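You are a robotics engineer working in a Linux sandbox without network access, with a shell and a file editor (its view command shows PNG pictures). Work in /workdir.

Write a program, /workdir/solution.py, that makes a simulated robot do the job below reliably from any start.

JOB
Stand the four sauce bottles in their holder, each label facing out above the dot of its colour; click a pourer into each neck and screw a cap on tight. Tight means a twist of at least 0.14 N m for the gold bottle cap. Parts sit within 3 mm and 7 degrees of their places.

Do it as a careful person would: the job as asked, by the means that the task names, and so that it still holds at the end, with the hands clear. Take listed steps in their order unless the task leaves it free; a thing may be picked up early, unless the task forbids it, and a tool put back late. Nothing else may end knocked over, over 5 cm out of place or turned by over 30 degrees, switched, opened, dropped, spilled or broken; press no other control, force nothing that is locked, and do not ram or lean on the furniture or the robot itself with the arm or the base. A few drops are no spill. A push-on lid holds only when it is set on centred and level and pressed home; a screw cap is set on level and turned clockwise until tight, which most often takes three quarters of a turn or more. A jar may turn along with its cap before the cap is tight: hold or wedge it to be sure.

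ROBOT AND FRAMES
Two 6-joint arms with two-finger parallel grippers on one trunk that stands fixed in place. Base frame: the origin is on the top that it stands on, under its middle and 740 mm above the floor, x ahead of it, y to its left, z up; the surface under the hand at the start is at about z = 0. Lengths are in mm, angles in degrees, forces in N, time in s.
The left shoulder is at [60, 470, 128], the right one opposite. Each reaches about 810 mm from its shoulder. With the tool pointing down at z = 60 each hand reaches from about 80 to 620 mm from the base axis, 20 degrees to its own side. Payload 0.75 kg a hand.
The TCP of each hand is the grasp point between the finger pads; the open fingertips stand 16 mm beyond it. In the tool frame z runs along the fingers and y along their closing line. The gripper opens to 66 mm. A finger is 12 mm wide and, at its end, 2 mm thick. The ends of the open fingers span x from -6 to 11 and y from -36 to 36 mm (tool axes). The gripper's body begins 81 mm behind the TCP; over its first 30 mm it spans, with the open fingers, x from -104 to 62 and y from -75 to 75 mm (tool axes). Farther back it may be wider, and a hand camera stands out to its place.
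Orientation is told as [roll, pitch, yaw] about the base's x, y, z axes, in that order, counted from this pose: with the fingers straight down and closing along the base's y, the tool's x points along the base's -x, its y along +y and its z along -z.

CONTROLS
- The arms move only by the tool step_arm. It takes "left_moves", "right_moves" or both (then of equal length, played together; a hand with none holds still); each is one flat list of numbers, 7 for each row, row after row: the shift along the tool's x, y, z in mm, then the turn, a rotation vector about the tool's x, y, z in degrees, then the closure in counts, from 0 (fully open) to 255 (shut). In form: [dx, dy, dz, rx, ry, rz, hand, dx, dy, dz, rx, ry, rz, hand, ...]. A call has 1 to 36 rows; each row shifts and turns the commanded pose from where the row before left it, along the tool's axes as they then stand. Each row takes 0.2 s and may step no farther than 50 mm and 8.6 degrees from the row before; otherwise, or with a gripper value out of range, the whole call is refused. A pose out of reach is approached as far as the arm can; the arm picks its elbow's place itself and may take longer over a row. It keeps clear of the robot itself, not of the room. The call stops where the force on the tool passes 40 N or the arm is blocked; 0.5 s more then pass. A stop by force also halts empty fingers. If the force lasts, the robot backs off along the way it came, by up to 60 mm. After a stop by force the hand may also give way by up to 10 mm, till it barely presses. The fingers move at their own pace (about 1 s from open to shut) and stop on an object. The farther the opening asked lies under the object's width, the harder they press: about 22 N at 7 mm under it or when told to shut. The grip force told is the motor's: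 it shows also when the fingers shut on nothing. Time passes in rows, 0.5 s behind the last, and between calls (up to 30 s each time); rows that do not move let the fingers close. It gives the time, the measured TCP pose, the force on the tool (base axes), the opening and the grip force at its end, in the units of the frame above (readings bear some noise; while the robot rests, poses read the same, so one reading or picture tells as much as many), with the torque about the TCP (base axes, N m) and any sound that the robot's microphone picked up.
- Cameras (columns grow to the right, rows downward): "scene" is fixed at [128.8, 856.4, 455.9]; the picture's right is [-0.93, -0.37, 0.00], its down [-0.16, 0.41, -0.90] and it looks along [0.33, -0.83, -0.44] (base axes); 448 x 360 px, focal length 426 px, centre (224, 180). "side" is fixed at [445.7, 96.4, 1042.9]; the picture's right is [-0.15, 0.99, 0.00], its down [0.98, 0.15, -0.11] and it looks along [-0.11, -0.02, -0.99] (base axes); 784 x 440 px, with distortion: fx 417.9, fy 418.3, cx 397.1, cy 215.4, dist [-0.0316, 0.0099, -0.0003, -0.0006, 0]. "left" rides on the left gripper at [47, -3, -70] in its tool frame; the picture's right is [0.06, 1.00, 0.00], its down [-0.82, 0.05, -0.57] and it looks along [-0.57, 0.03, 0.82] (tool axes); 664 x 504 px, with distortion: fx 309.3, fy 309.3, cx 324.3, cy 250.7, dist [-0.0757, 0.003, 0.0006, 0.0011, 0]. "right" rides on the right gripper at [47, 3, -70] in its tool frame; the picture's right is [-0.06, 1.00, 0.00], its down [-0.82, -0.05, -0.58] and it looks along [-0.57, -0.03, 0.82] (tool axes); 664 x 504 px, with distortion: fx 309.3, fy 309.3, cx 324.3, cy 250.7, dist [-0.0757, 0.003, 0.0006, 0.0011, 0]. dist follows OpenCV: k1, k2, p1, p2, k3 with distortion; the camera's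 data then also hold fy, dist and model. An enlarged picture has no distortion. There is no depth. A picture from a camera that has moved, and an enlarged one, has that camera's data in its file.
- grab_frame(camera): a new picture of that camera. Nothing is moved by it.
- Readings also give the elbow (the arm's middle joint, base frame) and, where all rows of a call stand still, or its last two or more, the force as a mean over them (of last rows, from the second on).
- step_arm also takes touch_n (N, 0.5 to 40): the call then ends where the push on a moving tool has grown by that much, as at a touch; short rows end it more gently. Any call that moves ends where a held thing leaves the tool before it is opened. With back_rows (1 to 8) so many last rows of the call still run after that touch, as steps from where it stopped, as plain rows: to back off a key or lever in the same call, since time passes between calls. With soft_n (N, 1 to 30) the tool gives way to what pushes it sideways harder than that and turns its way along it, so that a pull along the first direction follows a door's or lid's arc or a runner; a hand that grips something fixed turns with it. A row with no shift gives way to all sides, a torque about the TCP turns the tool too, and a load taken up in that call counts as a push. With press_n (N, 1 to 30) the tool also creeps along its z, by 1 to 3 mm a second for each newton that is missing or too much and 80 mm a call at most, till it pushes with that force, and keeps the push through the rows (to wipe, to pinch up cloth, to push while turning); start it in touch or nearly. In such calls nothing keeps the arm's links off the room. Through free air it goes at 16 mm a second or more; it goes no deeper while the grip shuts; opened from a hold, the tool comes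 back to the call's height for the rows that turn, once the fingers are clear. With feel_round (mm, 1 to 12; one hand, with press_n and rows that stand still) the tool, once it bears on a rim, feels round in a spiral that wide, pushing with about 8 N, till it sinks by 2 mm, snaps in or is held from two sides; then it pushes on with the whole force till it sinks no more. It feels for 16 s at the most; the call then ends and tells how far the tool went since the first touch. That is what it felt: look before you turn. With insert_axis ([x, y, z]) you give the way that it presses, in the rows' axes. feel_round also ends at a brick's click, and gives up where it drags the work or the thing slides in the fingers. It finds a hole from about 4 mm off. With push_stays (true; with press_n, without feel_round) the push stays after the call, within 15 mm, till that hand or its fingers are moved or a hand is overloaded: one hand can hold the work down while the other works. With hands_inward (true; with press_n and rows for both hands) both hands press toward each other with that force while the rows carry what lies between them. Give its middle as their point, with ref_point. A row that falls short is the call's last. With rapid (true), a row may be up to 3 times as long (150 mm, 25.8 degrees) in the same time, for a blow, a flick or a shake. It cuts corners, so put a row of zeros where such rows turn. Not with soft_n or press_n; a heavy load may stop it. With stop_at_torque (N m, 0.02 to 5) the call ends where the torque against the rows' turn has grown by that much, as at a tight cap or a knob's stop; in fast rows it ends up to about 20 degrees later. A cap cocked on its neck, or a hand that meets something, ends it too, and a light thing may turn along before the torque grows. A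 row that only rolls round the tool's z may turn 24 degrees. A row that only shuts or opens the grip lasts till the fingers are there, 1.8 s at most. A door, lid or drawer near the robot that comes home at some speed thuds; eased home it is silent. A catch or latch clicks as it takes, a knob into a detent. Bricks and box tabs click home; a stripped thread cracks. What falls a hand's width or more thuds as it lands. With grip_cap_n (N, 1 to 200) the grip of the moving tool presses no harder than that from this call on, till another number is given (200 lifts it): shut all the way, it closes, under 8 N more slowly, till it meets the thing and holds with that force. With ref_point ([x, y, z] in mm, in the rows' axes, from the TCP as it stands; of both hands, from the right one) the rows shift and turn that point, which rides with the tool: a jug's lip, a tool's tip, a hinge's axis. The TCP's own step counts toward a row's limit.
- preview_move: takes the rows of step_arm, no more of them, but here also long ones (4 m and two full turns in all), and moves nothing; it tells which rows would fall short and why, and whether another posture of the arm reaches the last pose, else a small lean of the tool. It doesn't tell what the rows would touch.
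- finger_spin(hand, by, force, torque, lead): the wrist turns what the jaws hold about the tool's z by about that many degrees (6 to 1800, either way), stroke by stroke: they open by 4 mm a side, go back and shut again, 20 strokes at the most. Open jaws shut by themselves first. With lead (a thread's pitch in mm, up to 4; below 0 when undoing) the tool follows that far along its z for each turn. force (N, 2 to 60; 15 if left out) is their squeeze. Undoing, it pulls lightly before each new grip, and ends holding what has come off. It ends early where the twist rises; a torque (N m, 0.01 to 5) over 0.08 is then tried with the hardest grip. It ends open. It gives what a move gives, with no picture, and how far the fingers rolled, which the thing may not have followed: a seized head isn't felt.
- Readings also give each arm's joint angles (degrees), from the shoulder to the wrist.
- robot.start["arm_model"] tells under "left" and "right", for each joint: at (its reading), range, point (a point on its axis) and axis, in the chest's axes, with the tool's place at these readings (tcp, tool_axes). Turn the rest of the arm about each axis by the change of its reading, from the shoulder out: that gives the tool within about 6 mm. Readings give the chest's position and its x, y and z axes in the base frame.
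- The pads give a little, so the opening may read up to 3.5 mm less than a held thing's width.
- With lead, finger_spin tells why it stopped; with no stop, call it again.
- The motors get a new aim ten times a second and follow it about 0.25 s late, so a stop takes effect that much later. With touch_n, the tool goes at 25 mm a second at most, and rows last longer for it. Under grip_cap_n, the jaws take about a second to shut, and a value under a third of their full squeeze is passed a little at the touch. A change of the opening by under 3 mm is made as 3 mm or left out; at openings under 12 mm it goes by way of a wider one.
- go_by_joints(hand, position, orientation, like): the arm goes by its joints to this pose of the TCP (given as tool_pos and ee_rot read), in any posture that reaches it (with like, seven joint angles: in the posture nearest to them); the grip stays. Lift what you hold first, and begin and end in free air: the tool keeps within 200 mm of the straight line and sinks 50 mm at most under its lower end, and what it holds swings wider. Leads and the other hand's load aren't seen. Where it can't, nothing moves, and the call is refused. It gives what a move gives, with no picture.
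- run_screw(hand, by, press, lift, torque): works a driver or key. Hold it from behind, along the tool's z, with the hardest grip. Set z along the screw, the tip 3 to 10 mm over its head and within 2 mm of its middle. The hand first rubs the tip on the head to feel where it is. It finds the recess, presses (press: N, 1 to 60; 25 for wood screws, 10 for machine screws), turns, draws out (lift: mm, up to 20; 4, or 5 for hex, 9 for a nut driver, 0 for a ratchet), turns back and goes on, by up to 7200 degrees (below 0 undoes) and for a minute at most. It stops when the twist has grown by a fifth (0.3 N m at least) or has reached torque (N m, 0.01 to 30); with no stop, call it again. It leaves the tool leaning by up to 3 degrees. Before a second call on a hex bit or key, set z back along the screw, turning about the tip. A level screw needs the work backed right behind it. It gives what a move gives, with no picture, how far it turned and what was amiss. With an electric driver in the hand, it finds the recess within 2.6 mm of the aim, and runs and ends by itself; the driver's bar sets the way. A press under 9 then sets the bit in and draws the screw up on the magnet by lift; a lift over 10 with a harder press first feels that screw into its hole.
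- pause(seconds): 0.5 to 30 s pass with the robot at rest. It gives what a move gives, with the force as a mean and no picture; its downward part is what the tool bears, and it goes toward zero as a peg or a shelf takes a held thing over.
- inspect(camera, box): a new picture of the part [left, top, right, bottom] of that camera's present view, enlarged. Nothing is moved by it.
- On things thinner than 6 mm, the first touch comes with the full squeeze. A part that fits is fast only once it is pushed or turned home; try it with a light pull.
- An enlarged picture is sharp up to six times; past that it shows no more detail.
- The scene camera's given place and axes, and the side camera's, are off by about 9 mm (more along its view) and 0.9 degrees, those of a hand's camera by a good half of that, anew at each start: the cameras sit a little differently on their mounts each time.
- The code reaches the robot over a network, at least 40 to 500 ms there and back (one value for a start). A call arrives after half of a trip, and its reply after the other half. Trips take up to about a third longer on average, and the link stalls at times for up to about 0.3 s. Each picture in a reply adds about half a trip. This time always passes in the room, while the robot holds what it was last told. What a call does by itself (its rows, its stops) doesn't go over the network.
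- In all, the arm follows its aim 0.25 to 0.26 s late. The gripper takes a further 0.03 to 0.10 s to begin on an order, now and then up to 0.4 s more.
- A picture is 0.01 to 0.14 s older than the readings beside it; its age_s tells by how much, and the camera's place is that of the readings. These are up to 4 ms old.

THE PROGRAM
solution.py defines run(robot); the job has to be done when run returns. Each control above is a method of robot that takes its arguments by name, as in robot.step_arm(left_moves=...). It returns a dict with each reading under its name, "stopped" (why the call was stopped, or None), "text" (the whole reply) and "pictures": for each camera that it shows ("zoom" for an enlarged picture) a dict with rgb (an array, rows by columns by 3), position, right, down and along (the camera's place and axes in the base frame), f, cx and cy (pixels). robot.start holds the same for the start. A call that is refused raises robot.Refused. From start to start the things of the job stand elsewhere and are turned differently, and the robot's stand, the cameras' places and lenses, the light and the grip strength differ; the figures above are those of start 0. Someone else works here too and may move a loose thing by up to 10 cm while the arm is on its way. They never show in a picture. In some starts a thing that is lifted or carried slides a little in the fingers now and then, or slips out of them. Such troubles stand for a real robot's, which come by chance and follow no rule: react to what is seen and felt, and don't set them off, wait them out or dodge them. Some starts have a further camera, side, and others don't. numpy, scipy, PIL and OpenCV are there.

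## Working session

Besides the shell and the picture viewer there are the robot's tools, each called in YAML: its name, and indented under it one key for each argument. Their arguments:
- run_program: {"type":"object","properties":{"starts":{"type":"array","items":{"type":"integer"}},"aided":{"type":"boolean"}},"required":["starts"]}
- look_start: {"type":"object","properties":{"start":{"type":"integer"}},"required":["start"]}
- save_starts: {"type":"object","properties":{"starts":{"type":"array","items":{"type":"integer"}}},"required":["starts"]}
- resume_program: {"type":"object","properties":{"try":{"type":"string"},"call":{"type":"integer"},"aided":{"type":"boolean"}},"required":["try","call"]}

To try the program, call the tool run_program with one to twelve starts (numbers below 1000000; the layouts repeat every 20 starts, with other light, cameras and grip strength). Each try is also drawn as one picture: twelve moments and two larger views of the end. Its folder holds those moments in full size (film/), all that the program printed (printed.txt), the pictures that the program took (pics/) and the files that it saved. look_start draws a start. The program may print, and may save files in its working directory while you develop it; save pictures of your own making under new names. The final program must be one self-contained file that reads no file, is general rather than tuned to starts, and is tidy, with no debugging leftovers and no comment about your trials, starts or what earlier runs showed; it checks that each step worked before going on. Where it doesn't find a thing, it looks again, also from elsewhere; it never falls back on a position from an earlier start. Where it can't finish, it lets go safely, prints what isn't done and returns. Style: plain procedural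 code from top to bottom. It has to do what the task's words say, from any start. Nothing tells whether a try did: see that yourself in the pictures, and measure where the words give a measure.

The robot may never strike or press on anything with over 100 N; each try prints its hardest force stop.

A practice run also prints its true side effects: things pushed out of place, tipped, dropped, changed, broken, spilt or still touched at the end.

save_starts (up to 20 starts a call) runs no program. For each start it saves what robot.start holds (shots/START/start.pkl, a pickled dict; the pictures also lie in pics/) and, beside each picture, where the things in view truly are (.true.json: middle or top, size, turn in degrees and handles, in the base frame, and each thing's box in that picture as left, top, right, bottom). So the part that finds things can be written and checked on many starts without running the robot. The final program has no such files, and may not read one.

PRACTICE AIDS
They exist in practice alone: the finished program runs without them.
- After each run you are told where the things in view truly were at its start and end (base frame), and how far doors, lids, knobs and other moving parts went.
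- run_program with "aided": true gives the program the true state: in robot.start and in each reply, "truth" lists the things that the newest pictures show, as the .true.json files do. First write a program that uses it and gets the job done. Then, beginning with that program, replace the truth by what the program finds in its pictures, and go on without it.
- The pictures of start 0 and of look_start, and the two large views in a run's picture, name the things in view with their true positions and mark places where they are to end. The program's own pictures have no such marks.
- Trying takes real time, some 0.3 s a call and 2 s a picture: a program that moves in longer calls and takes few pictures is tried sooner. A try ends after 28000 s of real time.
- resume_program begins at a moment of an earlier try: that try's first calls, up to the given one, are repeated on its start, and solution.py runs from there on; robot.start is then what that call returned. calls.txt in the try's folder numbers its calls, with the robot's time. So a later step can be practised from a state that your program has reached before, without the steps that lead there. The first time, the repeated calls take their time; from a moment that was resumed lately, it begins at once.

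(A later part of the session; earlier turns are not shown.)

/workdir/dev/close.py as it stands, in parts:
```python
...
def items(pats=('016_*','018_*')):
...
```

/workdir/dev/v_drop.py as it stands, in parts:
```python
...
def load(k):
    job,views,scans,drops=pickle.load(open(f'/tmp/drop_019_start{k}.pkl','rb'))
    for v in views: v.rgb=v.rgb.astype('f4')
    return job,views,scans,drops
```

run_program:
  starts: [81,97,76,121,122,135,136,137,141,142,155,157]
  aided: true

```text
start 81: the program ran to its end; ended at 1179 s after 546 calls; force stops 0; side effects: none; picture: runs/025_start81/film.png
truly, at the start (base frame, mm): oak bottle holder middle [424.0, 87.0, 16.0], turned 119.0 degrees; chocolate sauce bottle middle [202.0, 48.0, 52.0], turned -87.0 degrees; raspberry sauce bottle middle [300.0, 453.0, 52.0], turned 93.0 degrees; lemon sauce bottle middle [390.0, -310.0, 52.0], turned 21.0 degrees; blueberry sauce bottle middle [419.0, 349.0, 52.0], turned 111.0 degrees; white pourer middle [285.0, 70.0, 12.0], turned -4.0 degrees; white pourer middle [199.0, 103.0, 12.0], turned -73.0 degrees; white pourer middle [176.0, 161.0, 12.0], turned -136.0 degrees; white pourer middle [271.0, 391.0, 12.0], turned -173.0 degrees; gold bottle cap middle [191.0, -130.0, 16.0], turned -29.0 degrees; gold bottle cap middle [337.0, -133.0, 16.0], turned 164.0 degrees; gold bottle cap middle [430.0, -167.0, 16.0], turned 126.0 degrees; gold bottle cap middle [186.0, -234.0, 16.0], turned -17.0 degrees; bottling leaflet middle [645.0, 122.0, 133.0], turned -90.0 degrees
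truly, at the end (base frame, mm): oak bottle holder middle [407.0, 78.0, 16.0], turned 111.0 degrees; chocolate sauce bottle middle [447.0, -26.0, 62.0], turned 108.0 degrees; raspberry sauce bottle middle [420.0, 43.0, 62.0], turned 110.0 degrees; lemon sauce bottle middle [393.0, 113.0, 62.0], turned 111.0 degrees; blueberry sauce bottle middle [368.0, 181.0, 62.0], turned 108.0 degrees; white pourer middle [447.0, -26.0, 117.0], turned 104.0 degrees; white pourer middle [368.0, 181.0, 117.0], turned 132.0 degrees; white pourer middle [393.0, 113.0, 117.0], turned 65.0 degrees; white pourer middle [420.0, 43.0, 117.0], turned -19.0 degrees; gold bottle cap middle [420.0, 43.0, 116.0], turned -178.0 degrees; gold bottle cap middle [393.0, 113.0, 116.0], turned -54.0 degrees; gold bottle cap middle [368.0, 181.0, 116.0], turned 1.0 degrees; gold bottle cap middle [447.0, -26.0, 116.0], turned 154.0 degrees
Done: four bottles stand in the holder, with pourers clicked in and caps tight.
troubles: []

start 97: the program ran to its end; ended at 1456 s after 698 calls; force stops 0; side effects: none; picture: runs/025_start97/film.png
truly, at the start (base frame, mm): oak bottle holder middle [389.0, 32.0, 16.0], turned 146.0 degrees; chocolate sauce bottle middle [576.0, -173.0, 52.0], turned -112.0 degrees; raspberry sauce bottle middle [438.0, 367.0, 52.0], turned -59.0 degrees; lemon sauce bottle middle [383.0, -149.0, 52.0], turned -20.0 degrees; blueberry sauce bottle middle [525.0, 420.0, 52.0], turned 109.0 degrees; white pourer middle [212.0, 368.0, 12.0], turned -2.0 degrees; white pourer middle [250.0, 187.0, 12.0], turned 69.0 degrees; white pourer middle [438.0, 188.0, 12.0], turned 11.0 degrees; white pourer middle [266.0, 314.0, 12.0], turned -148.0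 degrees; gold bottle cap middle [481.0, -132.0, 16.0], turned -155.0 degrees; gold bottle cap middle [523.0, -263.0, 16.0], turned -70.0 degrees; gold bottle cap middle [469.0, -206.0, 16.0], turned -98.0 degrees; gold bottle cap middle [161.0, -70.0, 16.0], turned -161.0 degrees; bottling leaflet middle [658.0, 118.0, 133.0], turned -91.0 degrees
truly, at the end (base frame, mm): oak bottle holder middle [368.0, 19.0, 16.0], turned 137.0 degrees; chocolate sauce bottle middle [449.0, -57.0, 62.0], turned 136.0 degrees; raspberry sauce bottle middle [394.0, -7.0, 62.0], turned 136.0 degrees; lemon sauce bottle middle [340.0, 43.0, 62.0], turned 137.0 degrees; blueberry sauce bottle middle [286.0, 94.0, 62.0], turned 137.0 degrees; white pourer middle [340.0, 43.0, 117.0], turned 106.0 degrees; white pourer middle [449.0, -57.0, 117.0], turned -12.0 degrees; white pourer middle [394.0, -7.0, 117.0], turned -68.0 degrees; white pourer middle [286.0, 94.0, 117.0], turned 14.0 degrees; gold bottle cap middle [286.0, 94.0, 116.0], turned -4.0 degrees; gold bottle cap middle [394.0, -7.0, 116.0], turned 164.0 degrees; gold bottle cap middle [449.0, -57.0, 116.0], turned 66.0 degrees; gold bottle cap middle [340.0, 43.0, 116.0], turned 63.0 degrees
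Done: four bottles stand in the holder, with pourers clicked in and caps tight.
troubles: ['the left arm was stopped: stopped in row 7 (left hand): the held thing left the tool; the commanded pose is now the measured one', 'a cap is not where it was']

start 76: the program ran to its end; ended at 1150 s after 553 calls; force stops 0; side effects: none; picture: runs/025_start76/film.png
truly, at the start (base frame, mm): oak bottle holder middle [222.0, -17.0, 16.0], turned -4.0 degrees; chocolate sauce bottle middle [441.0, -401.0, 52.0], turned -54.0 degrees; raspberry sauce bottle middle [259.0, 97.0, 52.0], turned -77.0 degrees; lemon sauce bottle middle [168.0, -303.0, 52.0], turned 66.0 degrees; blueberry sauce bottle middle [97.0, 257.0, 52.0], turned 26.0 degrees; white pourer middle [228.0, 170.0, 12.0], turned -41.0 degrees; white pourer middle [375.0, 255.0, 12.0], turned 107.0 degrees; white pourer middle [300.0, 250.0, 12.0], turned 162.0 degrees; white pourer middle [132.0, 126.0, 12.0], turned -75.0 degrees; gold bottle cap middle [316.0, -295.0, 16.0], turned -141.0 degrees; gold bottle cap middle [211.0, -207.0, 16.0], turned 93.0 degrees; gold bottle cap middle [353.0, -382.0, 16.0], turned 31.0 degrees; gold bottle cap middle [126.0, -171.0, 16.0], turned -134.0 degrees; bottling leaflet middle [537.0, -7.0, 133.0], turned -88.0 degrees
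truly, at the end (base frame, mm): oak bottle holder middle [237.0, -9.0, 16.0], turned -11.0 degrees; chocolate sauce bottle middle [129.0, 13.0, 62.0], turned -11.0 degrees; raspberry sauce bottle middle [201.0, -1.0, 62.0], turned -13.0 degrees; lemon sauce bottle middle [274.0, -17.0, 62.0], turned -12.0 degrees; blueberry sauce bottle middle [346.0, -31.0, 62.0], turned -13.0 degrees; white pourer middle [201.0, -1.0, 117.0], turned 134.0 degrees; white pourer middle [346.0, -31.0, 117.0], turned 8.0 degrees; white pourer middle [129.0, 13.0, 117.0], turned -42.0 degrees; white pourer middle [274.0, -17.0, 117.0], turned -90.0 degrees; gold bottle cap middle [274.0, -17.0, 116.0], turned 72.0 degrees; gold bottle cap middle [346.0, -31.0, 116.0], turned -94.0 degrees; gold bottle cap middle [201.0, -1.0, 116.0], turned -94.0 degrees; gold bottle cap middle [129.0, 13.0, 116.0], turned -23.0 degrees
Done: four bottles stand in the holder, with pourers clicked in and caps tight.
troubles: []

start 121: the program ran to its end; ended at 1312 s after 556 calls; force stops 0; side effects: none; picture: runs/025_start121/film.png
truly, at the start (base frame, mm): oak bottle holder middle [424.0, 87.0, 16.0], turned 119.0 degrees; chocolate sauce bottle middle [202.0, 48.0, 52.0], turned -87.0 degrees; raspberry sauce bottle middle [300.0, 453.0, 52.0], turned 93.0 degrees; lemon sauce bottle middle [390.0, -310.0, 52.0], turned 21.0 degrees; blueberry sauce bottle middle [419.0, 349.0, 52.0], turned 111.0 degrees; white pourer middle [285.0, 70.0, 12.0], turned -4.0 degrees; white pourer middle [199.0, 103.0, 12.0], turned -73.0 degrees; white pourer middle [176.0, 161.0, 12.0], turned -136.0 degrees; white pourer middle [271.0, 391.0, 12.0], turned -173.0 degrees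; gold bottle cap middle [191.0, -130.0, 16.0], turned -29.0 degrees; gold bottle cap middle [337.0, -133.0, 16.0], turned 164.0 degrees; gold bottle cap middle [430.0, -167.0, 16.0], turned 126.0 degrees; gold bottle cap middle [186.0, -234.0, 16.0], turned -17.0 degrees; bottling leaflet middle [645.0, 122.0, 133.0], turned -90.0 degrees
truly, at the end (base frame, mm): oak bottle holder middle [405.0, 78.0, 16.0], turned 112.0 degrees; chocolate sauce bottle middle [446.0, -25.0, 62.0], turned 110.0 degrees; raspberry sauce bottle middle [419.0, 44.0, 62.0], turned 109.0 degrees; lemon sauce bottle middle [391.0, 113.0, 62.0], turned 112.0 degrees; blueberry sauce bottle middle [364.0, 181.0, 62.0], turned 110.0 degrees; white pourer middle [446.0, -25.0, 117.0], turned 91.0 degrees; white pourer middle [364.0, 181.0, 117.0], turned 131.0 degrees; white pourer middle [391.0, 113.0, 117.0], turned 64.0 degrees; white pourer middle [419.0, 44.0, 117.0], turned -23.0 degrees; gold bottle cap middle [419.0, 44.0, 116.0], turned -76.0 degrees; gold bottle cap middle [391.0, 113.0, 116.0], turned 18.0 degrees; gold bottle cap middle [364.0, 181.0, 116.0], turned -14.0 degrees; gold bottle cap middle [446.0, -25.0, 116.0], turned 151.0 degrees
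Done: four bottles stand in the holder, with pourers clicked in and caps tight.
troubles: []

start 122: the program ran to its end; ended at 1253 s after 579 calls; force stops 0; side effects: none; picture: runs/025_start122/film.png
truly, at the start (base frame, mm): oak bottle holder middle [171.0, 112.0, 16.0], turned -1.0 degrees; chocolate sauce bottle middle [187.0, -353.0, 52.0], turned -65.0 degrees; raspberry sauce bottle middle [510.0, 341.0, 52.0], turned -9.0 degrees; lemon sauce bottle middle [547.0, -321.0, 52.0], turned 50.0 degrees; blueberry sauce bottle middle [463.0, 201.0, 52.0], turned 132.0 degrees; white pourer middle [457.0, 4.0, 12.0], turned -152.0 degrees; white pourer middle [220.0, 237.0, 12.0], turned -147.0 degrees; white pourer middle [322.0, -93.0, 12.0], turned -121.0 degrees; white pourer middle [383.0, 307.0, 12.0], turned 101.0 degrees; gold bottle cap middle [289.0, -4.0, 16.0], turned 139.0 degrees; gold bottle cap middle [301.0, -266.0, 16.0], turned 0.0 degrees; gold bottle cap middle [373.0, -32.0, 16.0], turned 26.0 degrees; gold bottle cap middle [164.0, -44.0, 16.0], turned -152.0 degrees; bottling leaflet middle [608.0, -38.0, 133.0], turned -91.0 degrees
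truly, at the end (base frame, mm): oak bottle holder middle [293.0, 140.0, 16.0], turned -12.0 degrees; chocolate sauce bottle middle [185.0, 162.0, 62.0], turned -15.0 degrees; raspberry sauce bottle middle [257.0, 147.0, 62.0], turned -14.0 degrees; lemon sauce bottle middle [330.0, 132.0, 62.0], turned -13.0 degrees; blueberry sauce bottle middle [402.0, 117.0, 62.0], turned -14.0 degrees; white pourer middle [330.0, 132.0, 117.0], turned -2.0 degrees; white pourer middle [257.0, 147.0, 117.0], turned 25.0 degrees; white pourer middle [402.0, 117.0, 117.0], turned -71.0 degrees; white pourer middle [185.0, 162.0, 117.0], turned -141.0 degrees; gold bottle cap middle [185.0, 162.0, 116.0], turned -75.0 degrees; gold bottle cap middle [402.0, 117.0, 116.0], turned 170.0 degrees; gold bottle cap middle [330.0, 132.0, 116.0], turned 177.0 degrees; gold bottle cap middle [257.0, 147.0, 116.0], turned 37.0 degrees
Done: four bottles stand in the holder, with pourers clicked in and caps tight.
troubles: ['a holder is not where it was']

start 135: the program ran to its end; ended at 1466 s after 726 calls; force stops 0; side effects: none; picture: runs/025_start135/film.png
truly, at the start (base frame, mm): oak bottle holder middle [427.0, -33.0, 16.0], turned -87.0 degrees; chocolate sauce bottle middle [182.0, -164.0, 52.0], turned 91.0 degrees; raspberry sauce bottle middle [353.0, 314.0, 52.0], turned -74.0 degrees; lemon sauce bottle middle [220.0, 0.0, 52.0], turned 51.0 degrees; blueberry sauce bottle middle [282.0, 171.0, 52.0], turned 42.0 degrees; white pourer middle [590.0, 399.0, 12.0], turned -83.0 degrees; white pourer middle [455.0, 275.0, 12.0], turned 167.0 degrees; white pourer middle [296.0, 63.0, 12.0], turned 115.0 degrees; white pourer middle [539.0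, 279.0, 12.0], turned 90.0 degrees; gold bottle cap middle [507.0, -4.0, 16.0], turned 97.0 degrees; gold bottle cap middle [517.0, -314.0, 16.0], turned 10.0 degrees; gold bottle cap middle [280.0, -323.0, 16.0], turned -119.0 degrees; gold bottle cap middle [335.0, -188.0, 16.0], turned 166.0 degrees; bottling leaflet middle [645.0, 12.0, 133.0], turned -91.0 degrees
truly, at the end (base frame, mm): oak bottle holder middle [372.0, -9.0, 16.0], turned -82.0 degrees; chocolate sauce bottle middle [356.0, 100.0, 62.0], turned -84.0 degrees; raspberry sauce bottle middle [289.0, 15.0, 40.0], turned -79.0 degrees; lemon sauce bottle middle [378.0, -46.0, 62.0], turned -83.0 degrees; blueberry sauce bottle middle [389.0, -119.0, 62.0], turned -84.0 degrees; white pourer middle [239.0, 4.0, 21.0], turned 146.0 degrees; white pourer middle [356.0, 100.0, 117.0], turned -55.0 degrees; white pourer middle [378.0, -46.0, 117.0], turned 173.0 degrees; white pourer middle [389.0, -119.0, 117.0], turned 25.0 degrees; gold bottle cap middle [356.0, 100.0, 116.0], turned 174.0 degrees; gold bottle cap middle [389.0, -119.0, 116.0], turned -171.0 degrees; gold bottle cap middle [378.0, -46.0, 116.0], turned 75.0 degrees; gold bottle cap middle [237.0, 4.0, 21.0], turned -100.0 degrees
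Not done: the cap at the red dot, putting the holder back - troubles: the right arm was stopped: stopped in row 8 (right hand): the held thing left the tool; the commanded pose is now the measured one; there is no room for the hand at a pourer; a cap is not where it was; a cap is not where it was; a cap is not where it was; a cap is not where it was
troubles: ['the right arm was stopped: stopped in row 8 (right hand): the held thing left the tool; the commanded pose is now the measured one', 'there is no room for the hand at a pourer', 'a cap is not where it was', 'a cap is not where it was', 'a cap is not where it was', 'a cap is not where it was']

start 136: the program ran to its end; ended at 1096 s after 527 calls; force stops 0; side effects: none; picture: runs/025_start136/film.png
truly, at the start (base frame, mm): oak bottle holder middle [222.0, -17.0, 16.0], turned -4.0 degrees; chocolate sauce bottle middle [441.0, -401.0, 52.0], turned -54.0 degrees; raspberry sauce bottle middle [259.0, 97.0, 52.0], turned -77.0 degrees; lemon sauce bottle middle [168.0, -303.0, 52.0], turned 66.0 degrees; blueberry sauce bottle middle [97.0, 257.0, 52.0], turned 26.0 degrees; white pourer middle [228.0, 170.0, 12.0], turned -41.0 degrees; white pourer middle [375.0, 254.0, 12.0], turned 107.0 degrees; white pourer middle [300.0, 249.0, 12.0], turned 162.0 degrees; white pourer middle [132.0, 126.0, 12.0], turned -75.0 degrees; gold bottle cap middle [316.0, -295.0, 16.0], turned -141.0 degrees; gold bottle cap middle [211.0, -207.0, 16.0], turned 93.0 degrees; gold bottle cap middle [353.0, -382.0, 16.0], turned 31.0 degrees; gold bottle cap middle [126.0, -171.0, 16.0], turned -134.0 degrees; bottling leaflet middle [537.0, -8.0, 133.0], turned -88.0 degrees
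truly, at the end (base frame, mm): oak bottle holder middle [237.0, -7.0, 16.0], turned -11.0 degrees; chocolate sauce bottle middle [129.0, 15.0, 62.0], turned -11.0 degrees; raspberry sauce bottle middle [202.0, 1.0, 62.0], turned -11.0 degrees; lemon sauce bottle middle [274.0, -15.0, 62.0], turned -12.0 degrees; blueberry sauce bottle middle [346.0, -28.0, 62.0], turned -13.0 degrees; white pourer middle [346.0, -28.0, 117.0], turned -112.0 degrees; white pourer middle [202.0, 1.0, 117.0], turned -79.0 degrees; white pourer middle [129.0, 15.0, 117.0], turned -42.0 degrees; white pourer middle [274.0, -15.0, 117.0], turned -44.0 degrees; gold bottle cap middle [274.0, -15.0, 116.0], turned 71.0 degrees; gold bottle cap middle [346.0, -28.0, 116.0], turned -83.0 degrees; gold bottle cap middle [202.0, 1.0, 116.0], turned -95.0 degrees; gold bottle cap middle [129.0, 15.0, 116.0], turned -23.0 degrees
Done: four bottles stand in the holder, with pourers clicked in and caps tight.
troubles: ['a bottle has been turned']

start 137: the program ran to its end; ended at 1166 s after 573 calls; force stops 0; side effects: none; picture: runs/025_start137/film.png
truly, at the start (base frame, mm): oak bottle holder middle [389.0, 32.0, 16.0], turned 146.0 degrees; chocolate sauce bottle middle [576.0, -173.0, 52.0], turned -112.0 degrees; raspberry sauce bottle middle [438.0, 367.0, 52.0], turned -59.0 degrees; lemon sauce bottle middle [384.0, -149.0, 52.0], turned -20.0 degrees; blueberry sauce bottle middle [524.0, 421.0, 52.0], turned 109.0 degrees; white pourer middle [212.0, 368.0, 12.0], turned -2.0 degrees; white pourer middle [249.0, 187.0, 12.0], turned 69.0 degrees; white pourer middle [437.0, 188.0, 12.0], turned 11.0 degrees; white pourer middle [266.0, 314.0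, 12.0], turned -148.0 degrees; gold bottle cap middle [481.0, -132.0, 16.0], turned -155.0 degrees; gold bottle cap middle [523.0, -263.0, 16.0], turned -70.0 degrees; gold bottle cap middle [469.0, -206.0, 16.0], turned -98.0 degrees; gold bottle cap middle [161.0, -70.0, 16.0], turned -161.0 degrees; bottling leaflet middle [658.0, 118.0, 133.0], turned -91.0 degrees
truly, at the end (base frame, mm): oak bottle holder middle [379.0, 23.0, 16.0], turned 140.0 degrees; chocolate sauce bottle middle [463.0, -49.0, 62.0], turned 139.0 degrees; raspberry sauce bottle middle [407.0, -1.0, 62.0], turned 137.0 degrees; lemon sauce bottle middle [350.0, 47.0, 62.0], turned 140.0 degrees; blueberry sauce bottle middle [293.0, 95.0, 62.0], turned 140.0 degrees; white pourer middle [350.0, 47.0, 117.0], turned 135.0 degrees; white pourer middle [463.0, -49.0, 117.0], turned 16.0 degrees; white pourer middle [407.0, -1.0, 117.0], turned -57.0 degrees; white pourer middle [293.0, 95.0, 117.0], turned -13.0 degrees; gold bottle cap middle [293.0, 95.0, 116.0], turned 10.0 degrees; gold bottle cap middle [407.0, -1.0, 116.0], turned 118.0 degrees; gold bottle cap middle [463.0, -49.0, 116.0], turned 84.0 degrees; gold bottle cap middle [350.0, 47.0, 116.0], turned -39.0 degrees
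Done: four bottles stand in the holder, with pourers clicked in and caps tight.
troubles: []

start 141: the program ran to its end; ended at 1220 s after 553 calls; force stops 0; side effects: none; picture: runs/025_start141/film.png
truly, at the start (base frame, mm): oak bottle holder middle [424.0, 87.0, 16.0], turned 119.0 degrees; chocolate sauce bottle middle [202.0, 48.0, 52.0], turned -87.0 degrees; raspberry sauce bottle middle [300.0, 453.0, 52.0], turned 93.0 degrees; lemon sauce bottle middle [390.0, -310.0, 52.0], turned 21.0 degrees; blueberry sauce bottle middle [419.0, 349.0, 52.0], turned 111.0 degrees; white pourer middle [285.0, 70.0, 12.0], turned -4.0 degrees; white pourer middle [199.0, 103.0, 12.0], turned -73.0 degrees; white pourer middle [176.0, 161.0, 12.0], turned -136.0 degrees; white pourer middle [271.0, 391.0, 12.0], turned -173.0 degrees; gold bottle cap middle [191.0, -130.0, 16.0], turned -29.0 degrees; gold bottle cap middle [337.0, -133.0, 16.0], turned 164.0 degrees; gold bottle cap middle [430.0, -167.0, 16.0], turned 126.0 degrees; gold bottle cap middle [186.0, -234.0, 16.0], turned -17.0 degrees; bottling leaflet middle [645.0, 122.0, 133.0], turned -90.0 degrees
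truly, at the end (base frame, mm): oak bottle holder middle [407.0, 81.0, 16.0], turned 112.0 degrees; chocolate sauce bottle middle [448.0, -22.0, 62.0], turned 110.0 degrees; raspberry sauce bottle middle [421.0, 46.0, 62.0], turned 110.0 degrees; lemon sauce bottle middle [393.0, 115.0, 62.0], turned 112.0 degrees; blueberry sauce bottle middle [367.0, 183.0, 62.0], turned 111.0 degrees; white pourer middle [448.0, -22.0, 117.0], turned 104.0 degrees; white pourer middle [367.0, 183.0, 117.0], turned 161.0 degrees; white pourer middle [393.0, 115.0, 117.0], turned 68.0 degrees; white pourer middle [421.0, 46.0, 117.0], turned -17.0 degrees; gold bottle cap middle [421.0, 46.0, 116.0], turned -166.0 degrees; gold bottle cap middle [393.0, 115.0, 116.0], turned -69.0 degrees; gold bottle cap middle [367.0, 183.0, 116.0], turned -31.0 degrees; gold bottle cap middle [448.0, -22.0, 116.0], turned 155.0 degrees
Done: four bottles stand in the holder, with pourers clicked in and caps tight.
troubles: []

start 142: the program ran to its end; ended at 1249 s after 587 calls; force stops 0; side effects: none; picture: runs/025_start142/film.png
truly, at the start (base frame, mm): oak bottle holder middle [171.0, 112.0, 16.0], turned -1.0 degrees; chocolate sauce bottle middle [187.0, -353.0, 52.0], turned -65.0 degrees; raspberry sauce bottle middle [510.0, 341.0, 52.0], turned -9.0 degrees; lemon sauce bottle middle [547.0, -321.0, 52.0], turned 50.0 degrees; blueberry sauce bottle middle [463.0, 201.0, 52.0], turned 132.0 degrees; white pourer middle [457.0, 5.0, 12.0], turned -152.0 degrees; white pourer middle [220.0, 237.0, 12.0], turned -147.0 degrees; white pourer middle [322.0, -93.0, 12.0], turned -121.0 degrees; white pourer middle [383.0, 307.0, 12.0], turned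 101.0 degrees; gold bottle cap middle [289.0, -4.0, 16.0], turned 139.0 degrees; gold bottle cap middle [301.0, -266.0, 16.0], turned 0.0 degrees; gold bottle cap middle [373.0, -32.0, 16.0], turned 26.0 degrees; gold bottle cap middle [164.0, -44.0, 16.0], turned -152.0 degrees; bottling leaflet middle [608.0, -38.0, 133.0], turned -91.0 degrees
truly, at the end (base frame, mm): oak bottle holder middle [184.0, 119.0, 16.0], turned -11.0 degrees; chocolate sauce bottle middle [75.0, 141.0, 62.0], turned -12.0 degrees; raspberry sauce bottle middle [148.0, 126.0, 62.0], turned -13.0 degrees; lemon sauce bottle middle [221.0, 111.0, 62.0], turned -11.0 degrees; blueberry sauce bottle middle [293.0, 97.0, 62.0], turned -14.0 degrees; white pourer middle [221.0, 111.0, 117.0], turned 55.0 degrees; white pourer middle [148.0, 126.0, 117.0], turned 114.0 degrees; white pourer middle [293.0, 97.0, 117.0], turned -34.0 degrees; white pourer middle [75.0, 141.0, 117.0], turned -107.0 degrees; gold bottle cap middle [75.0, 141.0, 116.0], turned -115.0 degrees; gold bottle cap middle [293.0, 97.0, 116.0], turned 176.0 degrees; gold bottle cap middle [221.0, 111.0, 116.0], turned -176.0 degrees; gold bottle cap middle [148.0, 126.0, 116.0], turned -5.0 degrees
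Done: four bottles stand in the holder, with pourers clicked in and caps tight.
troubles: []

start 155: the program ran to its end; ended at 906 s after 431 calls; force stops 0; side effects: none; picture: runs/025_start155/film.png
truly, at the start (base frame, mm): oak bottle holder middle [427.0, -33.0, 16.0], turned -87.0 degrees; chocolate sauce bottle middle [181.0, -164.0, 52.0], turned 91.0 degrees; raspberry sauce bottle middle [353.0, 313.0, 52.0], turned -74.0 degrees; lemon sauce bottle middle [220.0, 0.0, 52.0], turned 51.0 degrees; blueberry sauce bottle middle [282.0, 170.0, 52.0], turned 42.0 degrees; white pourer middle [590.0, 399.0, 12.0], turned -83.0 degrees; white pourer middle [455.0, 275.0, 12.0], turned 167.0 degrees; white pourer middle [296.0, 63.0, 12.0], turned 115.0 degrees; white pourer middle [540.0, 278.0, 12.0], turned 90.0 degrees; gold bottle cap middle [507.0, -4.0, 16.0], turned 97.0 degrees; gold bottle cap middle [517.0, -314.0, 16.0], turned 10.0 degrees; gold bottle cap middle [280.0, -323.0, 16.0], turned -119.0 degrees; gold bottle cap middle [335.0, -188.0, 16.0], turned 166.0 degrees; bottling leaflet middle [645.0, 12.0, 133.0], turned -91.0 degrees
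truly, at the end (base frame, mm): oak bottle holder middle [374.0, -8.0, 16.0], turned -82.0 degrees; chocolate sauce bottle middle [358.0, 102.0, 62.0], turned -83.0 degrees; raspberry sauce bottle middle [369.0, 29.0, 62.0], turned -81.0 degrees; lemon sauce bottle middle [380.0, -45.0, 62.0], turned -81.0 degrees; blueberry sauce bottle middle [391.0, -117.0, 62.0], turned -82.0 degrees; white pourer middle [369.0, 29.0, 117.0], turned 28.0 degrees; white pourer middle [358.0, 102.0, 117.0], turned -55.0 degrees; white pourer middle [296.0, 63.0, 12.0], turned 115.0 degrees; white pourer middle [491.0, 316.0, 12.0], turned 141.0 degrees; gold bottle cap middle [358.0, 102.0, 116.0], turned 176.0 degrees; gold bottle cap middle [517.0, -314.0, 16.0], turned 10.0 degrees; gold bottle cap middle [280.0, -323.0, 16.0], turned -119.0 degrees; gold bottle cap middle [335.0, -188.0, 16.0], turned 166.0 degrees
Not done: the pourer at the red dot, the cap at the red dot, the pourer at the yellow dot, the cap at the yellow dot, the pourer at the blue dot, the cap at the blue dot, putting the holder back - troubles: a pourer is not where it was; a place is out of the left arm's reach; a pourer does not click home; a place is out of the left arm's reach
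troubles: ['a pourer is not where it was', "a place is out of the left arm's reach", 'a pourer does not click home', "a place is out of the left arm's reach"]

start 157: the program ran to its end; ended at 1225 s after 590 calls; force stops 0; side effects: none; picture: runs/025_start157/film.png
truly, at the start (base frame, mm): oak bottle holder middle [389.0, 32.0, 16.0], turned 146.0 degrees; chocolate sauce bottle middle [576.0, -173.0, 52.0], turned -112.0 degrees; raspberry sauce bottle middle [438.0, 367.0, 52.0], turned -59.0 degrees; lemon sauce bottle middle [384.0, -149.0, 52.0], turned -20.0 degrees; blueberry sauce bottle middle [524.0, 421.0, 52.0], turned 109.0 degrees; white pourer middle [212.0, 368.0, 12.0], turned -2.0 degrees; white pourer middle [249.0, 187.0, 12.0], turned 69.0 degrees; white pourer middle [437.0, 188.0, 12.0], turned 11.0 degrees; white pourer middle [266.0, 314.0, 12.0], turned -148.0 degrees; gold bottle cap middle [481.0, -132.0, 16.0], turned -155.0 degrees; gold bottle cap middle [523.0, -263.0, 16.0], turned -70.0 degrees; gold bottle cap middle [469.0, -206.0, 16.0], turned -98.0 degrees; gold bottle cap middle [161.0, -70.0, 16.0], turned -161.0 degrees; bottling leaflet middle [658.0, 118.0, 133.0], turned -91.0 degrees
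truly, at the end (base frame, mm): oak bottle holder middle [345.0, -3.0, 16.0], turned 134.0 degrees; chocolate sauce bottle middle [421.0, -83.0, 62.0], turned 132.0 degrees; raspberry sauce bottle middle [370.0, -30.0, 62.0], turned 132.0 degrees; lemon sauce bottle middle [306.0, 3.0, 84.0], turned 132.0 degrees; blueberry sauce bottle middle [269.0, 77.0, 62.0], turned 134.0 degrees; white pourer middle [306.0, 3.0, 140.0], turned 124.0 degrees; white pourer middle [421.0, -83.0, 117.0], turned -16.0 degrees; white pourer middle [370.0, -30.0, 117.0], turned -74.0 degrees; white pourer middle [269.0, 77.0, 117.0], turned 11.0 degrees; gold bottle cap middle [481.0, -132.0, 16.0], turned -155.0 degrees; gold bottle cap middle [370.0, -30.0, 116.0], turned 112.0 degrees; gold bottle cap middle [421.0, -83.0, 116.0], turned 63.0 degrees; gold bottle cap middle [306.0, 3.0, 144.0], turned 17.0 degrees
Not done: the cap at the yellow dot, the cap at the blue dot, putting the holder back - troubles: a pourer is not where it was; a cap is not where it was; a cap is not where it was; a cap is not where it was; a cap is not where it was
troubles: ['a pourer is not where it was', 'a cap is not where it was', 'a cap is not where it was', 'a cap is not where it was', 'a cap is not where it was']
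```

```bash
cd /workdir && for s in 135 157; do n=$(grep -n "TROUBLE a cap is not" runs/025_start$s/say.txt | head -1 | cut -d: -f1); sed -n "$((n-22)),$((n+8))p" runs/025_start$s/say.txt | cut -c1-260; echo; done; grep -c ERROR runs/025_*/say.txt | tr '\n' ' '
```

```text
592   locate cap [371.63  28.54 104.26] 0.84 err [ 1.9 -2.1  4.3] tilt 0
596   trim [-0.25 -0.57  0.11] 1
597   closed 31.20 32.90
598   let go at [369.92  28.08 109.36] [11.70 -16.90 3.50]
602   locate cap [371.24  29.51 104.58] 0.90 err [ 0.5 -0.2  1.6] tilt 0
606   trim [-0.05 -0.69 -0.98] 3
607   closed 31.50 32.70
608   step {'stop_at_torque': 0.25} roll 151 foot [371.75  30.5  102.96] tq 0.36 w 31.20 
609   let go at [371.78  30.54 103.07] [6.40 -8.80 0.60]
613   locate cap [371.68  28.63 104.42] 0.88 err [ 1.  -1.   4.4] tilt 0
617   trim [-0.05  0.36 -0.9 ] 1
618   closed 30.80 32.80
619   let go at [371.48  28.38 106.02] [-7.90 12.80 -0.20]
623   locate cap [371.57  29.4  104.7 ] 0.88 err [ 0.9 -0.3  1.7] tilt 0
624   trim [-0.43 -0.65 -2.74] 0
625   closed 30.80 33.20
626   step {'stop_at_torque': 0.25} roll 151 foot [370.94  29.8  103.8 ] tq 0.31 w 30.80 
627   let go at [371.41  29.6  103.41] [10.90 -17.60 1.70]
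631   locate cap [372.18  28.3  104.67] 0.87 err [ 1.5 -1.4  4.7] tilt 0
635   trim [ 0.47  0.71 -2.38] 1
636   closed 31.20 32.90
637   let go at [370.51  28.38 108.57] [-6.50 10.30 -9.10]
641 TROUBLE a cap is not where it was 0.24 [7 0.12]
641 == done [3 2 3 3] clock 1336.30
666 stock h(376,-7) l(552,17) w(980,0) w(0,918) w(0,-878) b(372,31) b(383,-44) b(360,103) p(361,103) p(394,-116) p(382,-43) p(372,31) c(361,102) c(382,-43) c(371,29) c(393,-116) b(394,-117)
669 TROUBLE a cap is not where it was 0.36 [6 0.10]
669 == done [3 2 3 3] clock 1377.50
694 stock h(376,-7) l(552,17) w(980,0) w(0,918) w(0,-878) b(372,31) b(383,-44) b(360,103) p(361,103) p(394,-117) p(382,-43) p(372,31) c(361,102) c(382,-43) c(371,29) c(393,-116) b(394,-117)
697 TROUBLE a cap is not where it was 0.36 [6 0.10]
697 == done [3 2 3 3] clock 1419.20
722 stock h(376,-7) l(552,17) w(980,0) w(0,918) w(0,-878) b(371,31) b(383,-44) b(360,103) p(361,103) p(394,-116) p(382,-43) p(372,31) c(361,102) c(382,-43) c(371,29) c(393,-116) b(394,-117)

465   locate cap [372.18 -33.33  98.94] 0.87 err [-1.  -0.2 -1.1] tilt 0
465 == done [3 3 2 2] clock 997.80
465 PICK cap right [164.54 -70.99  -0.  ] lean 14 cost 3
467   locate cap [164.87 -71.38  -0.  ] 1.00 err [ 0.7  1.7 -0. ] tilt 0
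469   locate cap [164.86 -71.36   0.17] 0.99 err [0.7 1.8 0.2] tilt 0
470   trim [-0.05 -1.13  0.33] 0
471   closed 31.30 29.70
471 SET DOWN [210. -25.   0.]
474   in hand [-2.18  0.19 26.91] lean 0.1 0.81 w 31.30 at [210.21 -23.69  35.58] err [0.1 2.4 2.6] tilt 1
476   let go at [209.81 -24.81   1.77] [0.00 1.70 10.90]
479 == done [3 3 2 2] clock 1032.60
479 PICK cap left [209.81 -24.81   0.  ] lean 0 cost 4
482   locate cap [210.29 -24.6   -0.  ] 0.93 err [ 0.1  1.5 -0. ] tilt 0
484   locate cap [209.35 -23.51   0.27] 0.85 err [-0.8  2.6  0.3] tilt 0
490   trim [-0.57  1.87 -3.14] 5
491   closed 31.00 30.30
494   in hand [ 0.61  0.12 34.71] lean 0.2 0.82 w 31.00 at [317.19  44.55 145.69] err [-0.9 -0.3 -0.3] tilt 1
494   locate pourer [320.4   20.42 105.2 ] 0.97 err [-0.7  0.5 -0.8] tilt 0
497   in hand [ 0.35  0.23 35.05] lean 0.8 0.82 w 31.00 at [317.31  19.1  116.29] err [-1.8  0.2 -0.7] tilt 2
499   trim [ 0.54 -0.16 -1.49] 2
501   step {'stop_at_torque': 0.25} roll 152 foot [321.34  21.41 106.21] tq 0.08 w 31.00 
501   let go at [321.34  21.41 106.21] [-1.70 5.00 -6.40]
505 TROUBLE a cap is not where it was 0.18 [7 0.11]
505 == done [3 3 2 2] clock 1090.10
530 stock h(348,-7) l(567,116) w(980,0) w(0,918) w(0,-833) b(373,-32) b(272,75) b(321,20) b(423,-86) p(271,75) p(423,-86) p(372,-32) c(372,-33) c(422,-87) c(321,22) p(320,21) c(483,-135)
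533 TROUBLE a cap is not where it was 0.27 [11 0.17]
533 == done [3 3 2 2] clock 1133.00
558 stock h(347,-8) l(567,116) w(980,0) w(0,918) w(0,-833) b(373,-33) b(271,75) b(321,20) b(423,-87) p(271,75) p(423,-87) p(372,-33) c(371,-34) c(421,-87) c(321,21) p(320,20) c(483,-135)
561 TROUBLE a cap is not where it was 0.27 [10 0.16]
561 == done [3 3 2 2] clock 1176.00
586 stock h(347,-7) l(567,116) w(980,0) w(0,918) w(0,-833) b(373,-32) b(271,75) b(321,20) b(423,-86) p(271,75) p(423,-86) p(372,-33) c(371,-33) c(421,-87) c(321,22) p(320,21) c(483,-136)

runs/025_start121/say.txt:0 runs/025_start122/say.txt:0 runs/025_start135/say.txt:0 runs/025_start136/say.txt:0 runs/025_start137/say.txt:0 runs/025_start141/say.txt:0 runs/025_start142/say.txt:0 runs/025_start155/say.txt:0 runs/025_start157/say.txt:0 runs/025_start76/say.txt:0 runs/025_start81/say.txt:0 runs/025_start97/say.txt:0 
```

```bash
cd /workdir && n=$(grep -n "TROUBLE a pourer is not" runs/025_start155/say.txt | head -1 | cut -d: -f1); sed -n "$((n-2)),$((n+62))p" runs/025_start155/say.txt | cut -c1-260
```

```text
235   step {'press_n': 20, 'feel_round': 3} roll -160 foot [377.15  14.44 112.82] tq -0.01 w 12.00 the left tool went since the first touch: [0.0, -2.2, -1.3] | heard: snap | stopped in row 10 (left hand): it sank and bears again, or is held from two sides; th
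235   let go at [377.15  14.44 112.82] [3.10 -4.90 3.90]
238 TROUBLE a pourer is not where it was 0.26 [11 0.20]
238 == done [2 1 1 1] clock 455.20
263 stock h(379,-5) l(552,17) w(977,0) w(0,918) w(0,-878) b(384,-42) b(396,-115) b(372,33) p(362,105) b(362,105) p(377,15) c(511,0) p(300,64) c(522,-313) p(541,282) c(287,-322) c(340,-187)
263 PICK pourer left [540.73 281.53  -0.  ] lean 0 cost 3
266   locate pourer [541.74 280.93  -0.  ] 1.00 err [-2.6  0.8 -0. ] tilt 0
268   locate pourer [542.16 280.99  -1.83] 1.00 err [-2.2  0.8 -1.8] tilt 0
269   trim [ 0.42 -0.65  0.19] 0
270   closed 12.20 28.10
273   in hand [ 2.48 -0.08 27.98] lean 0.3 0.84 w 12.20 at [367.06  54.91 156.22] err [ 0.7 -0.3  2.2] tilt 0
273   locate bottle [372.82  32.05  12.37] 0.64 err [ 0.5 -0.1  2.4] tilt 0 dyaw -0
276   in hand [11.53 -0.17 30.39] lean 27.7 0.77 w 12.20 at [377.24  21.8  127.48] err [ 3.9 -9.4 -0.5] tilt 2
281   trim [-0.    0.78 -4.77] 5
282   step {'press_n': 20, 'feel_round': 3} roll -161 foot [377.1   30.13 126.36] tq -0.09 w 12.20 the left tool went since the first touch: [4.0, -1.5, 0.1]
283   step {'press_n': 28, 'feel_round': 3} roll -160 foot [376.44  29.47 125.77] tq -0.01 w 12.20 the left tool went since the first touch: [-0.5, -0.5, -0.2]
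284   in hand [ 8.03  0.35 33.5 ] lean 26.4 0.69 w 12.20 at [375.09  32.74 122.67] err [ 1.8 -4.4 -3.3] tilt 10
284 TROUBLE a place is out of the left arm's reach 0.69 [31 0.58]
284 == done [2 1 1 1] clock 552.60
284 SET DOWN [495. 320.   0.]
288   in hand [ 4.41  0.09 29.15] lean 15.7 0.76 w 12.20 at [493.09 322.64  35.97] err [2.8 1.5 2. ] tilt 16
290   let go at [493.29 321.1   -2.52] [1.50 -1.10 8.30]
293 PICK pourer left [493.29 321.1    0.  ] lean 0 cost 2
295   locate pourer [491.55 321.5   -0.  ] 1.00 err [-2.8  0.3 -0. ] tilt 0
297   locate pourer [492.07 321.08  -1.52] 1.00 err [-2.2 -0.1 -1.5] tilt 0
299   trim [-0.18  0.53  0.49] 1
300   closed 12.20 28.50
303   in hand [ 3.25 -0.1  28.55] lean 0.3 0.91 w 12.20 at [365.41  56.17 158.53] err [ 1.1 -0.   1.5] tilt 1
303   locate bottle [373.64  30.98  14.25] 0.63 err [ 0.3 -0.2  4.3] tilt 0 dyaw -0
306   in hand [ 3.03  0.07 28.79] lean 0.7 0.56 w 12.20 at [372.18  31.12 129.74] err [ 0.9 -0.   1.7] tilt 2
311   trim [-1.17  1.84 -5.49] 5
312   step {'press_n': 20, 'feel_round': 3} roll -161 foot [377.27  24.8  126.92] tq -0.02 w 12.20 the left tool went since the first touch: [2.3, -4.0, -1.9]
313   step {'press_n': 28, 'feel_round': 3} roll -162 foot [377.39  24.92 126.89] tq -0.03 w 12.20 the left tool went since the first touch: [0.1, -0.2, -0.1]
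314   in hand [ 7.01 -0.07 24.6 ] lean 4.2 0.77 w 12.20 at [378.56  21.44 131.35] err [ 2.2 -5.7  4.3] tilt 3
318   in hand [ 1.46  0.16 29.82] lean 0.7 0.85 w 12.20 at [365.19  58.29 148.6 ] err [-0.1  0.1 -0.4] tilt 7
318   locate bottle [373.68  31.    13.09] 0.64 err [ 0.4 -0.2  3.1] tilt 0 dyaw 1
321   in hand [ 5.33 -0.3  28.32] lean 0.6 0.62 w 12.20 at [375.74  27.06 128.2 ] err [ 2.4 -3.1  1.2] tilt 6
326   trim [-0.54  1.38 -5.1 ] 5
327   step {'press_n': 20, 'feel_round': 3} roll -161 foot [374.08  29.83 127.14] tq -0.02 w 12.20 the left tool went since the first touch: [-0.3, -0.1, 0.0]
328   step {'press_n': 28, 'feel_round': 3} roll -160 foot [373.8   29.34 127.13] tq 0.06 w 12.20 the left tool went since the first touch: [-0.2, -0.5, 0.1]
329   in hand [ 2.8   0.04 26.27] lean 2.2 0.63 w 12.20 at [372.69  31.71 129.11] err [ 0.4 -0.5  2.1] tilt 2
329 TROUBLE a pourer does not click home 0.63 [32 0.59]
329 == done [2 1 1 1] clock 681.20
329 SET DOWN [495. 320.   0.]
333   in hand [ 2.13  0.08 27.44] lean 0.2 0.82 w 12.20 at [494.99 319.98  31.63] err [-1.3 -0.2 -1.4] tilt 1
335   let go at [494.45 319.97  -1.28] [2.20 -0.60 5.20]
338 PICK pourer left [494.45 319.97   0.  ] lean 0 cost 2
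340   locate pourer [493.92 319.6   -0.  ] 1.00 err [-2.4  0.4 -0. ] tilt 0
342   locate pourer [494.8  319.31  -1.68] 1.00 err [-1.5  0.1 -1.7] tilt 0
343   trim [0.71 0.28 0.46] 0
344   closed 12.20 28.60
347   in hand [ 1.84 -0.07 27.09] lean 0.5 0.91 w 12.20 at [366.16  54.13 161.57] err [ 0.8 -0.   1.6] tilt 1
347   locate bottle [373.63  30.86  13.14] 0.63 err [ 0.3 -0.3  3.1] tilt 0 dyaw 1
350   in hand [ 1.62  0.08 27.47] lean 0.8 0.59 w 12.20 at [372.62  29.84 129.21] err [ 0.3 -0.3  1.2] tilt 1
355   trim [-0.48  0.92 -6.44] 5
356   step {'press_n': 20, 'feel_round': 3} roll -161 foot [374.2   30.29 127.88] tq -0.10 w 12.20 the left tool went since the first touch: [-0.2, 0.0, -0.6]
357   step {'press_n': 28, 'feel_round': 3} roll -163 foot [373.83  30.48 127.81] tq -0.03 w 12.20 the left tool went since the first touch: [-0.1, 0.0, -0.1]
358   in hand [12.85 -0.05 25.33] lean 29.9 0.78 w 12.20 at [377.46  19.96 130.4 ] err [  4.1 -11.2   3.4] tilt 2
358 TROUBLE a place is out of the left arm's reach 0.78 [25 0.47]
358 == done [2 1 1 1] clock 759.00
358 SET DOWN [495. 320.   0.]
362   in hand [-0.19  0.37 32.18] lean 24.4 0.83 w 12.20 at [508.05 324.19  32.2 ] err [7.7 3.  3.2] tilt 29
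364   let go at [494.04 319.3   -1.88] [2.10 -0.60 5.10]
367 PICK cap left [511.14   0.36  -0.  ] lean 21 cost 4
369   locate cap [510.8   -0.82   0.  ] 1.00 err [-0.5  1.   0. ] tilt 0
```

```bash
cd /workdir && cat > /tmp/calls.py <<'EOF'
import pickle,sys,numpy as np
run,a,b=sys.argv[1],int(sys.argv[2]),int(sys.argv[3])
C=pickle.load(open(f'/workdir/runs/{run}/calls.pkl','rb'))
arm=sys.argv[4]
for c in C:
    if a<=c[0]<=b:
        r=c[3]
        if arm+'_tool_pos' in r:
            m=np.array(c[2].get(arm+'_moves',[])).reshape(-1,7)
            print(c[0],c[1][:4],len(m),m[:,:6].sum(0).round(0) if len(m) else '',r[arm+'_tool_pos'],r[arm+'_ee_rot'],'F',r[arm+'_force'],'w',r[arm+'_grip_width'],'t',r['clock'],str(r['stopped'])[:60] if r['stopped'] else '',r.get('heard',''),[v[:90] for k,v in r.items() if 'reach' in k])
        else:
            near=np.array([float(x) for x in sys.argv[5:7]])
            print(c[0],c[1],[(t['name'].split()[-1],t['centre'],t['tilt']) for t in r.get('truth') or [] if np.hypot(*(np.array(t['centre'][:2])-near))<40 and 'holder' not in t['name']])
EOF
python3 /tmp/calls.py 025_start157 494 506 left 318 24; echo; python3 /tmp/calls.py 025_start135 631 642 right 367 28;  python3 /tmp/calls.py 025_start135 631 642 left 367 28 | head -3
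```

```text
494 grab_frame [('bottle', [318.0, 23.0, 62.0], 0), ('pourer', [318.0, 23.0, 118.0], 0), ('cap', [315.0, 48.0, 162.0], 1)]
495 step 7 [29.  1. 19. -1. -1.  0.] [322.0, 29.1, 174.7] [1.3, -1.6, 101.0] F [-12.0, 20.9, -8.3] w 31.0 t 1068.8   []
496 step 5 [-1.  3.  9. -0.  2.  0.] [319.1, 27.2, 150.2] [2.0, -1.5, 100.8] F [12.8, -20.9, 5.1] w 31.0 t 1070.5   []
497 grab_frame [('bottle', [318.0, 23.0, 62.0], 0), ('pourer', [318.0, 23.0, 118.0], 2), ('cap', [316.0, 22.0, 134.0], 2)]
498 step 5 [-1. -6. -9.  0.  0. -1.] [322.1, 29.6, 154.4] [2.0, -1.5, 101.2] F [-2.2, 3.3, -7.5] w 31.0 t 1072.5   []
499 step 4 [ 2.  2. -0. -1.  1.  0.] [321.8, 28.9, 155.6] [2.4, -1.2, 101.6] F [0.4, -0.9, -4.0] w 31.0 t 1074.0   []
500 step 6 [-2.  2. 22.  1. -1.  1.] [322.2, 29.5, 141.6] [1.4, -1.0, 101.0] F [7.0, -8.6, 1.6] w 31.0 t 1075.9   []
501 step 35 [  0.   0.   3.   0.   0. 312.] [322.1, 29.7, 140.0] [-0.1, -1.5, 149.3] F [-1.7, 5.0, -6.4] w 31.0 t 1083.6   []
502 step 7 [  0.   0. -38.   0.   0.   0.] [320.0, 28.8, 179.9] [0.5, -1.5, 148.8] F [-10.0, 15.2, -7.8] w 48.1 t 1085.7   []
503 step 14 [   0.    0.    0.    0.    0. -312.] [320.0, 28.8, 182.4] [1.3, -0.5, 100.0] F [2.4, -3.4, 1.7] w 48.1 t 1089.2   []
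504 go_b 0  [320.0, 28.4, 182.4] [1.3, -0.4, 100.2] F [6.0, -13.0, 5.5] w 48.1 t 1090.1   []
505 grab_frame [('bottle', [306.0, 3.0, 84.0], 0), ('pourer', [306.0, 3.0, 140.0], 0), ('cap', [306.0, 3.0, 144.0], 0)]
506 step 15 [-119.  259. -111.   -8.    6.  101.] [162.3, 342.0, 322.6] [0.4, 12.4, -0.7] F [5.8, -6.5, 6.7] w 66.1 t 1094.2   []

631 grab_frame [('bottle', [367.0, 27.0, 62.0], 0), ('pourer', [367.0, 27.0, 117.0], 0), ('cap', [367.0, 27.0, 116.0], 0)]
632 step 0  [316.0, -480.9, 302.8] [0.9, 1.4, 0.5] F [0.0, -0.2, -0.5] w 51.7 t 1320.5   []
633 go_b 0  [316.0, -480.9, 302.8] [0.9, 1.4, 0.5] F [0.5, 0.1, 0.5] w 51.7 t 1321.4   []
634 step 0  [316.0, -480.9, 302.8] [0.9, 1.4, 0.5] F [0.2, -0.4, 0.4] w 51.7 t 1324.0   []
635 step 0  [316.0, -480.9, 302.8] [0.9, 1.4, 0.5] F [0.2, -0.4, 1.0] w 51.7 t 1325.4   []
636 step 0  [316.0, -480.9, 302.8] [0.9, 1.4, 0.5] F [0.5, 0.7, 0.2] w 51.7 t 1326.8   []
637 step 0  [316.0, -480.9, 302.8] [0.9, 1.4, 0.5] F [0.3, -0.4, 0.3] w 51.7 t 1332.6   []
638 step 0  [316.0, -480.9, 302.8] [0.9, 1.4, 0.5] F [0.2, 0.0, 1.1] w 51.7 t 1334.6   []
639 step 0  [316.0, -480.9, 302.8] [0.9, 1.4, 0.5] F [0.2, 0.0, -0.3] w 51.7 t 1335.5   []
640 go_b 0  [316.0, -480.9, 302.8] [0.9, 1.4, 0.5] F [0.1, 0.6, 0.5] w 51.7 t 1336.3   []
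641 grab_frame []
642 step 0  [316.0, -480.9, 302.8] [0.9, 1.4, 0.5] F [0.6, -0.4, 0.3] w 51.7 t 1340.5   []
631 grab_frame [('bottle', [367.0, 27.0, 62.0], 0), ('pourer', [367.0, 27.0, 117.0], 0), ('cap', [367.0, 27.0, 116.0], 0)]
632 step 14 [  0.   0.   0.   0.   0. 309.] [367.8, 33.2, 193.4] [1.7, 1.5, 156.2] F [8.9, -12.8, 6.5] w 47.9 t 1320.5   []
633 go_b 0  [367.9, 33.2, 196.5] [1.8, 1.8, 156.0] F [-9.0, 12.3, -8.0] w 47.9 t 1321.4   []
```

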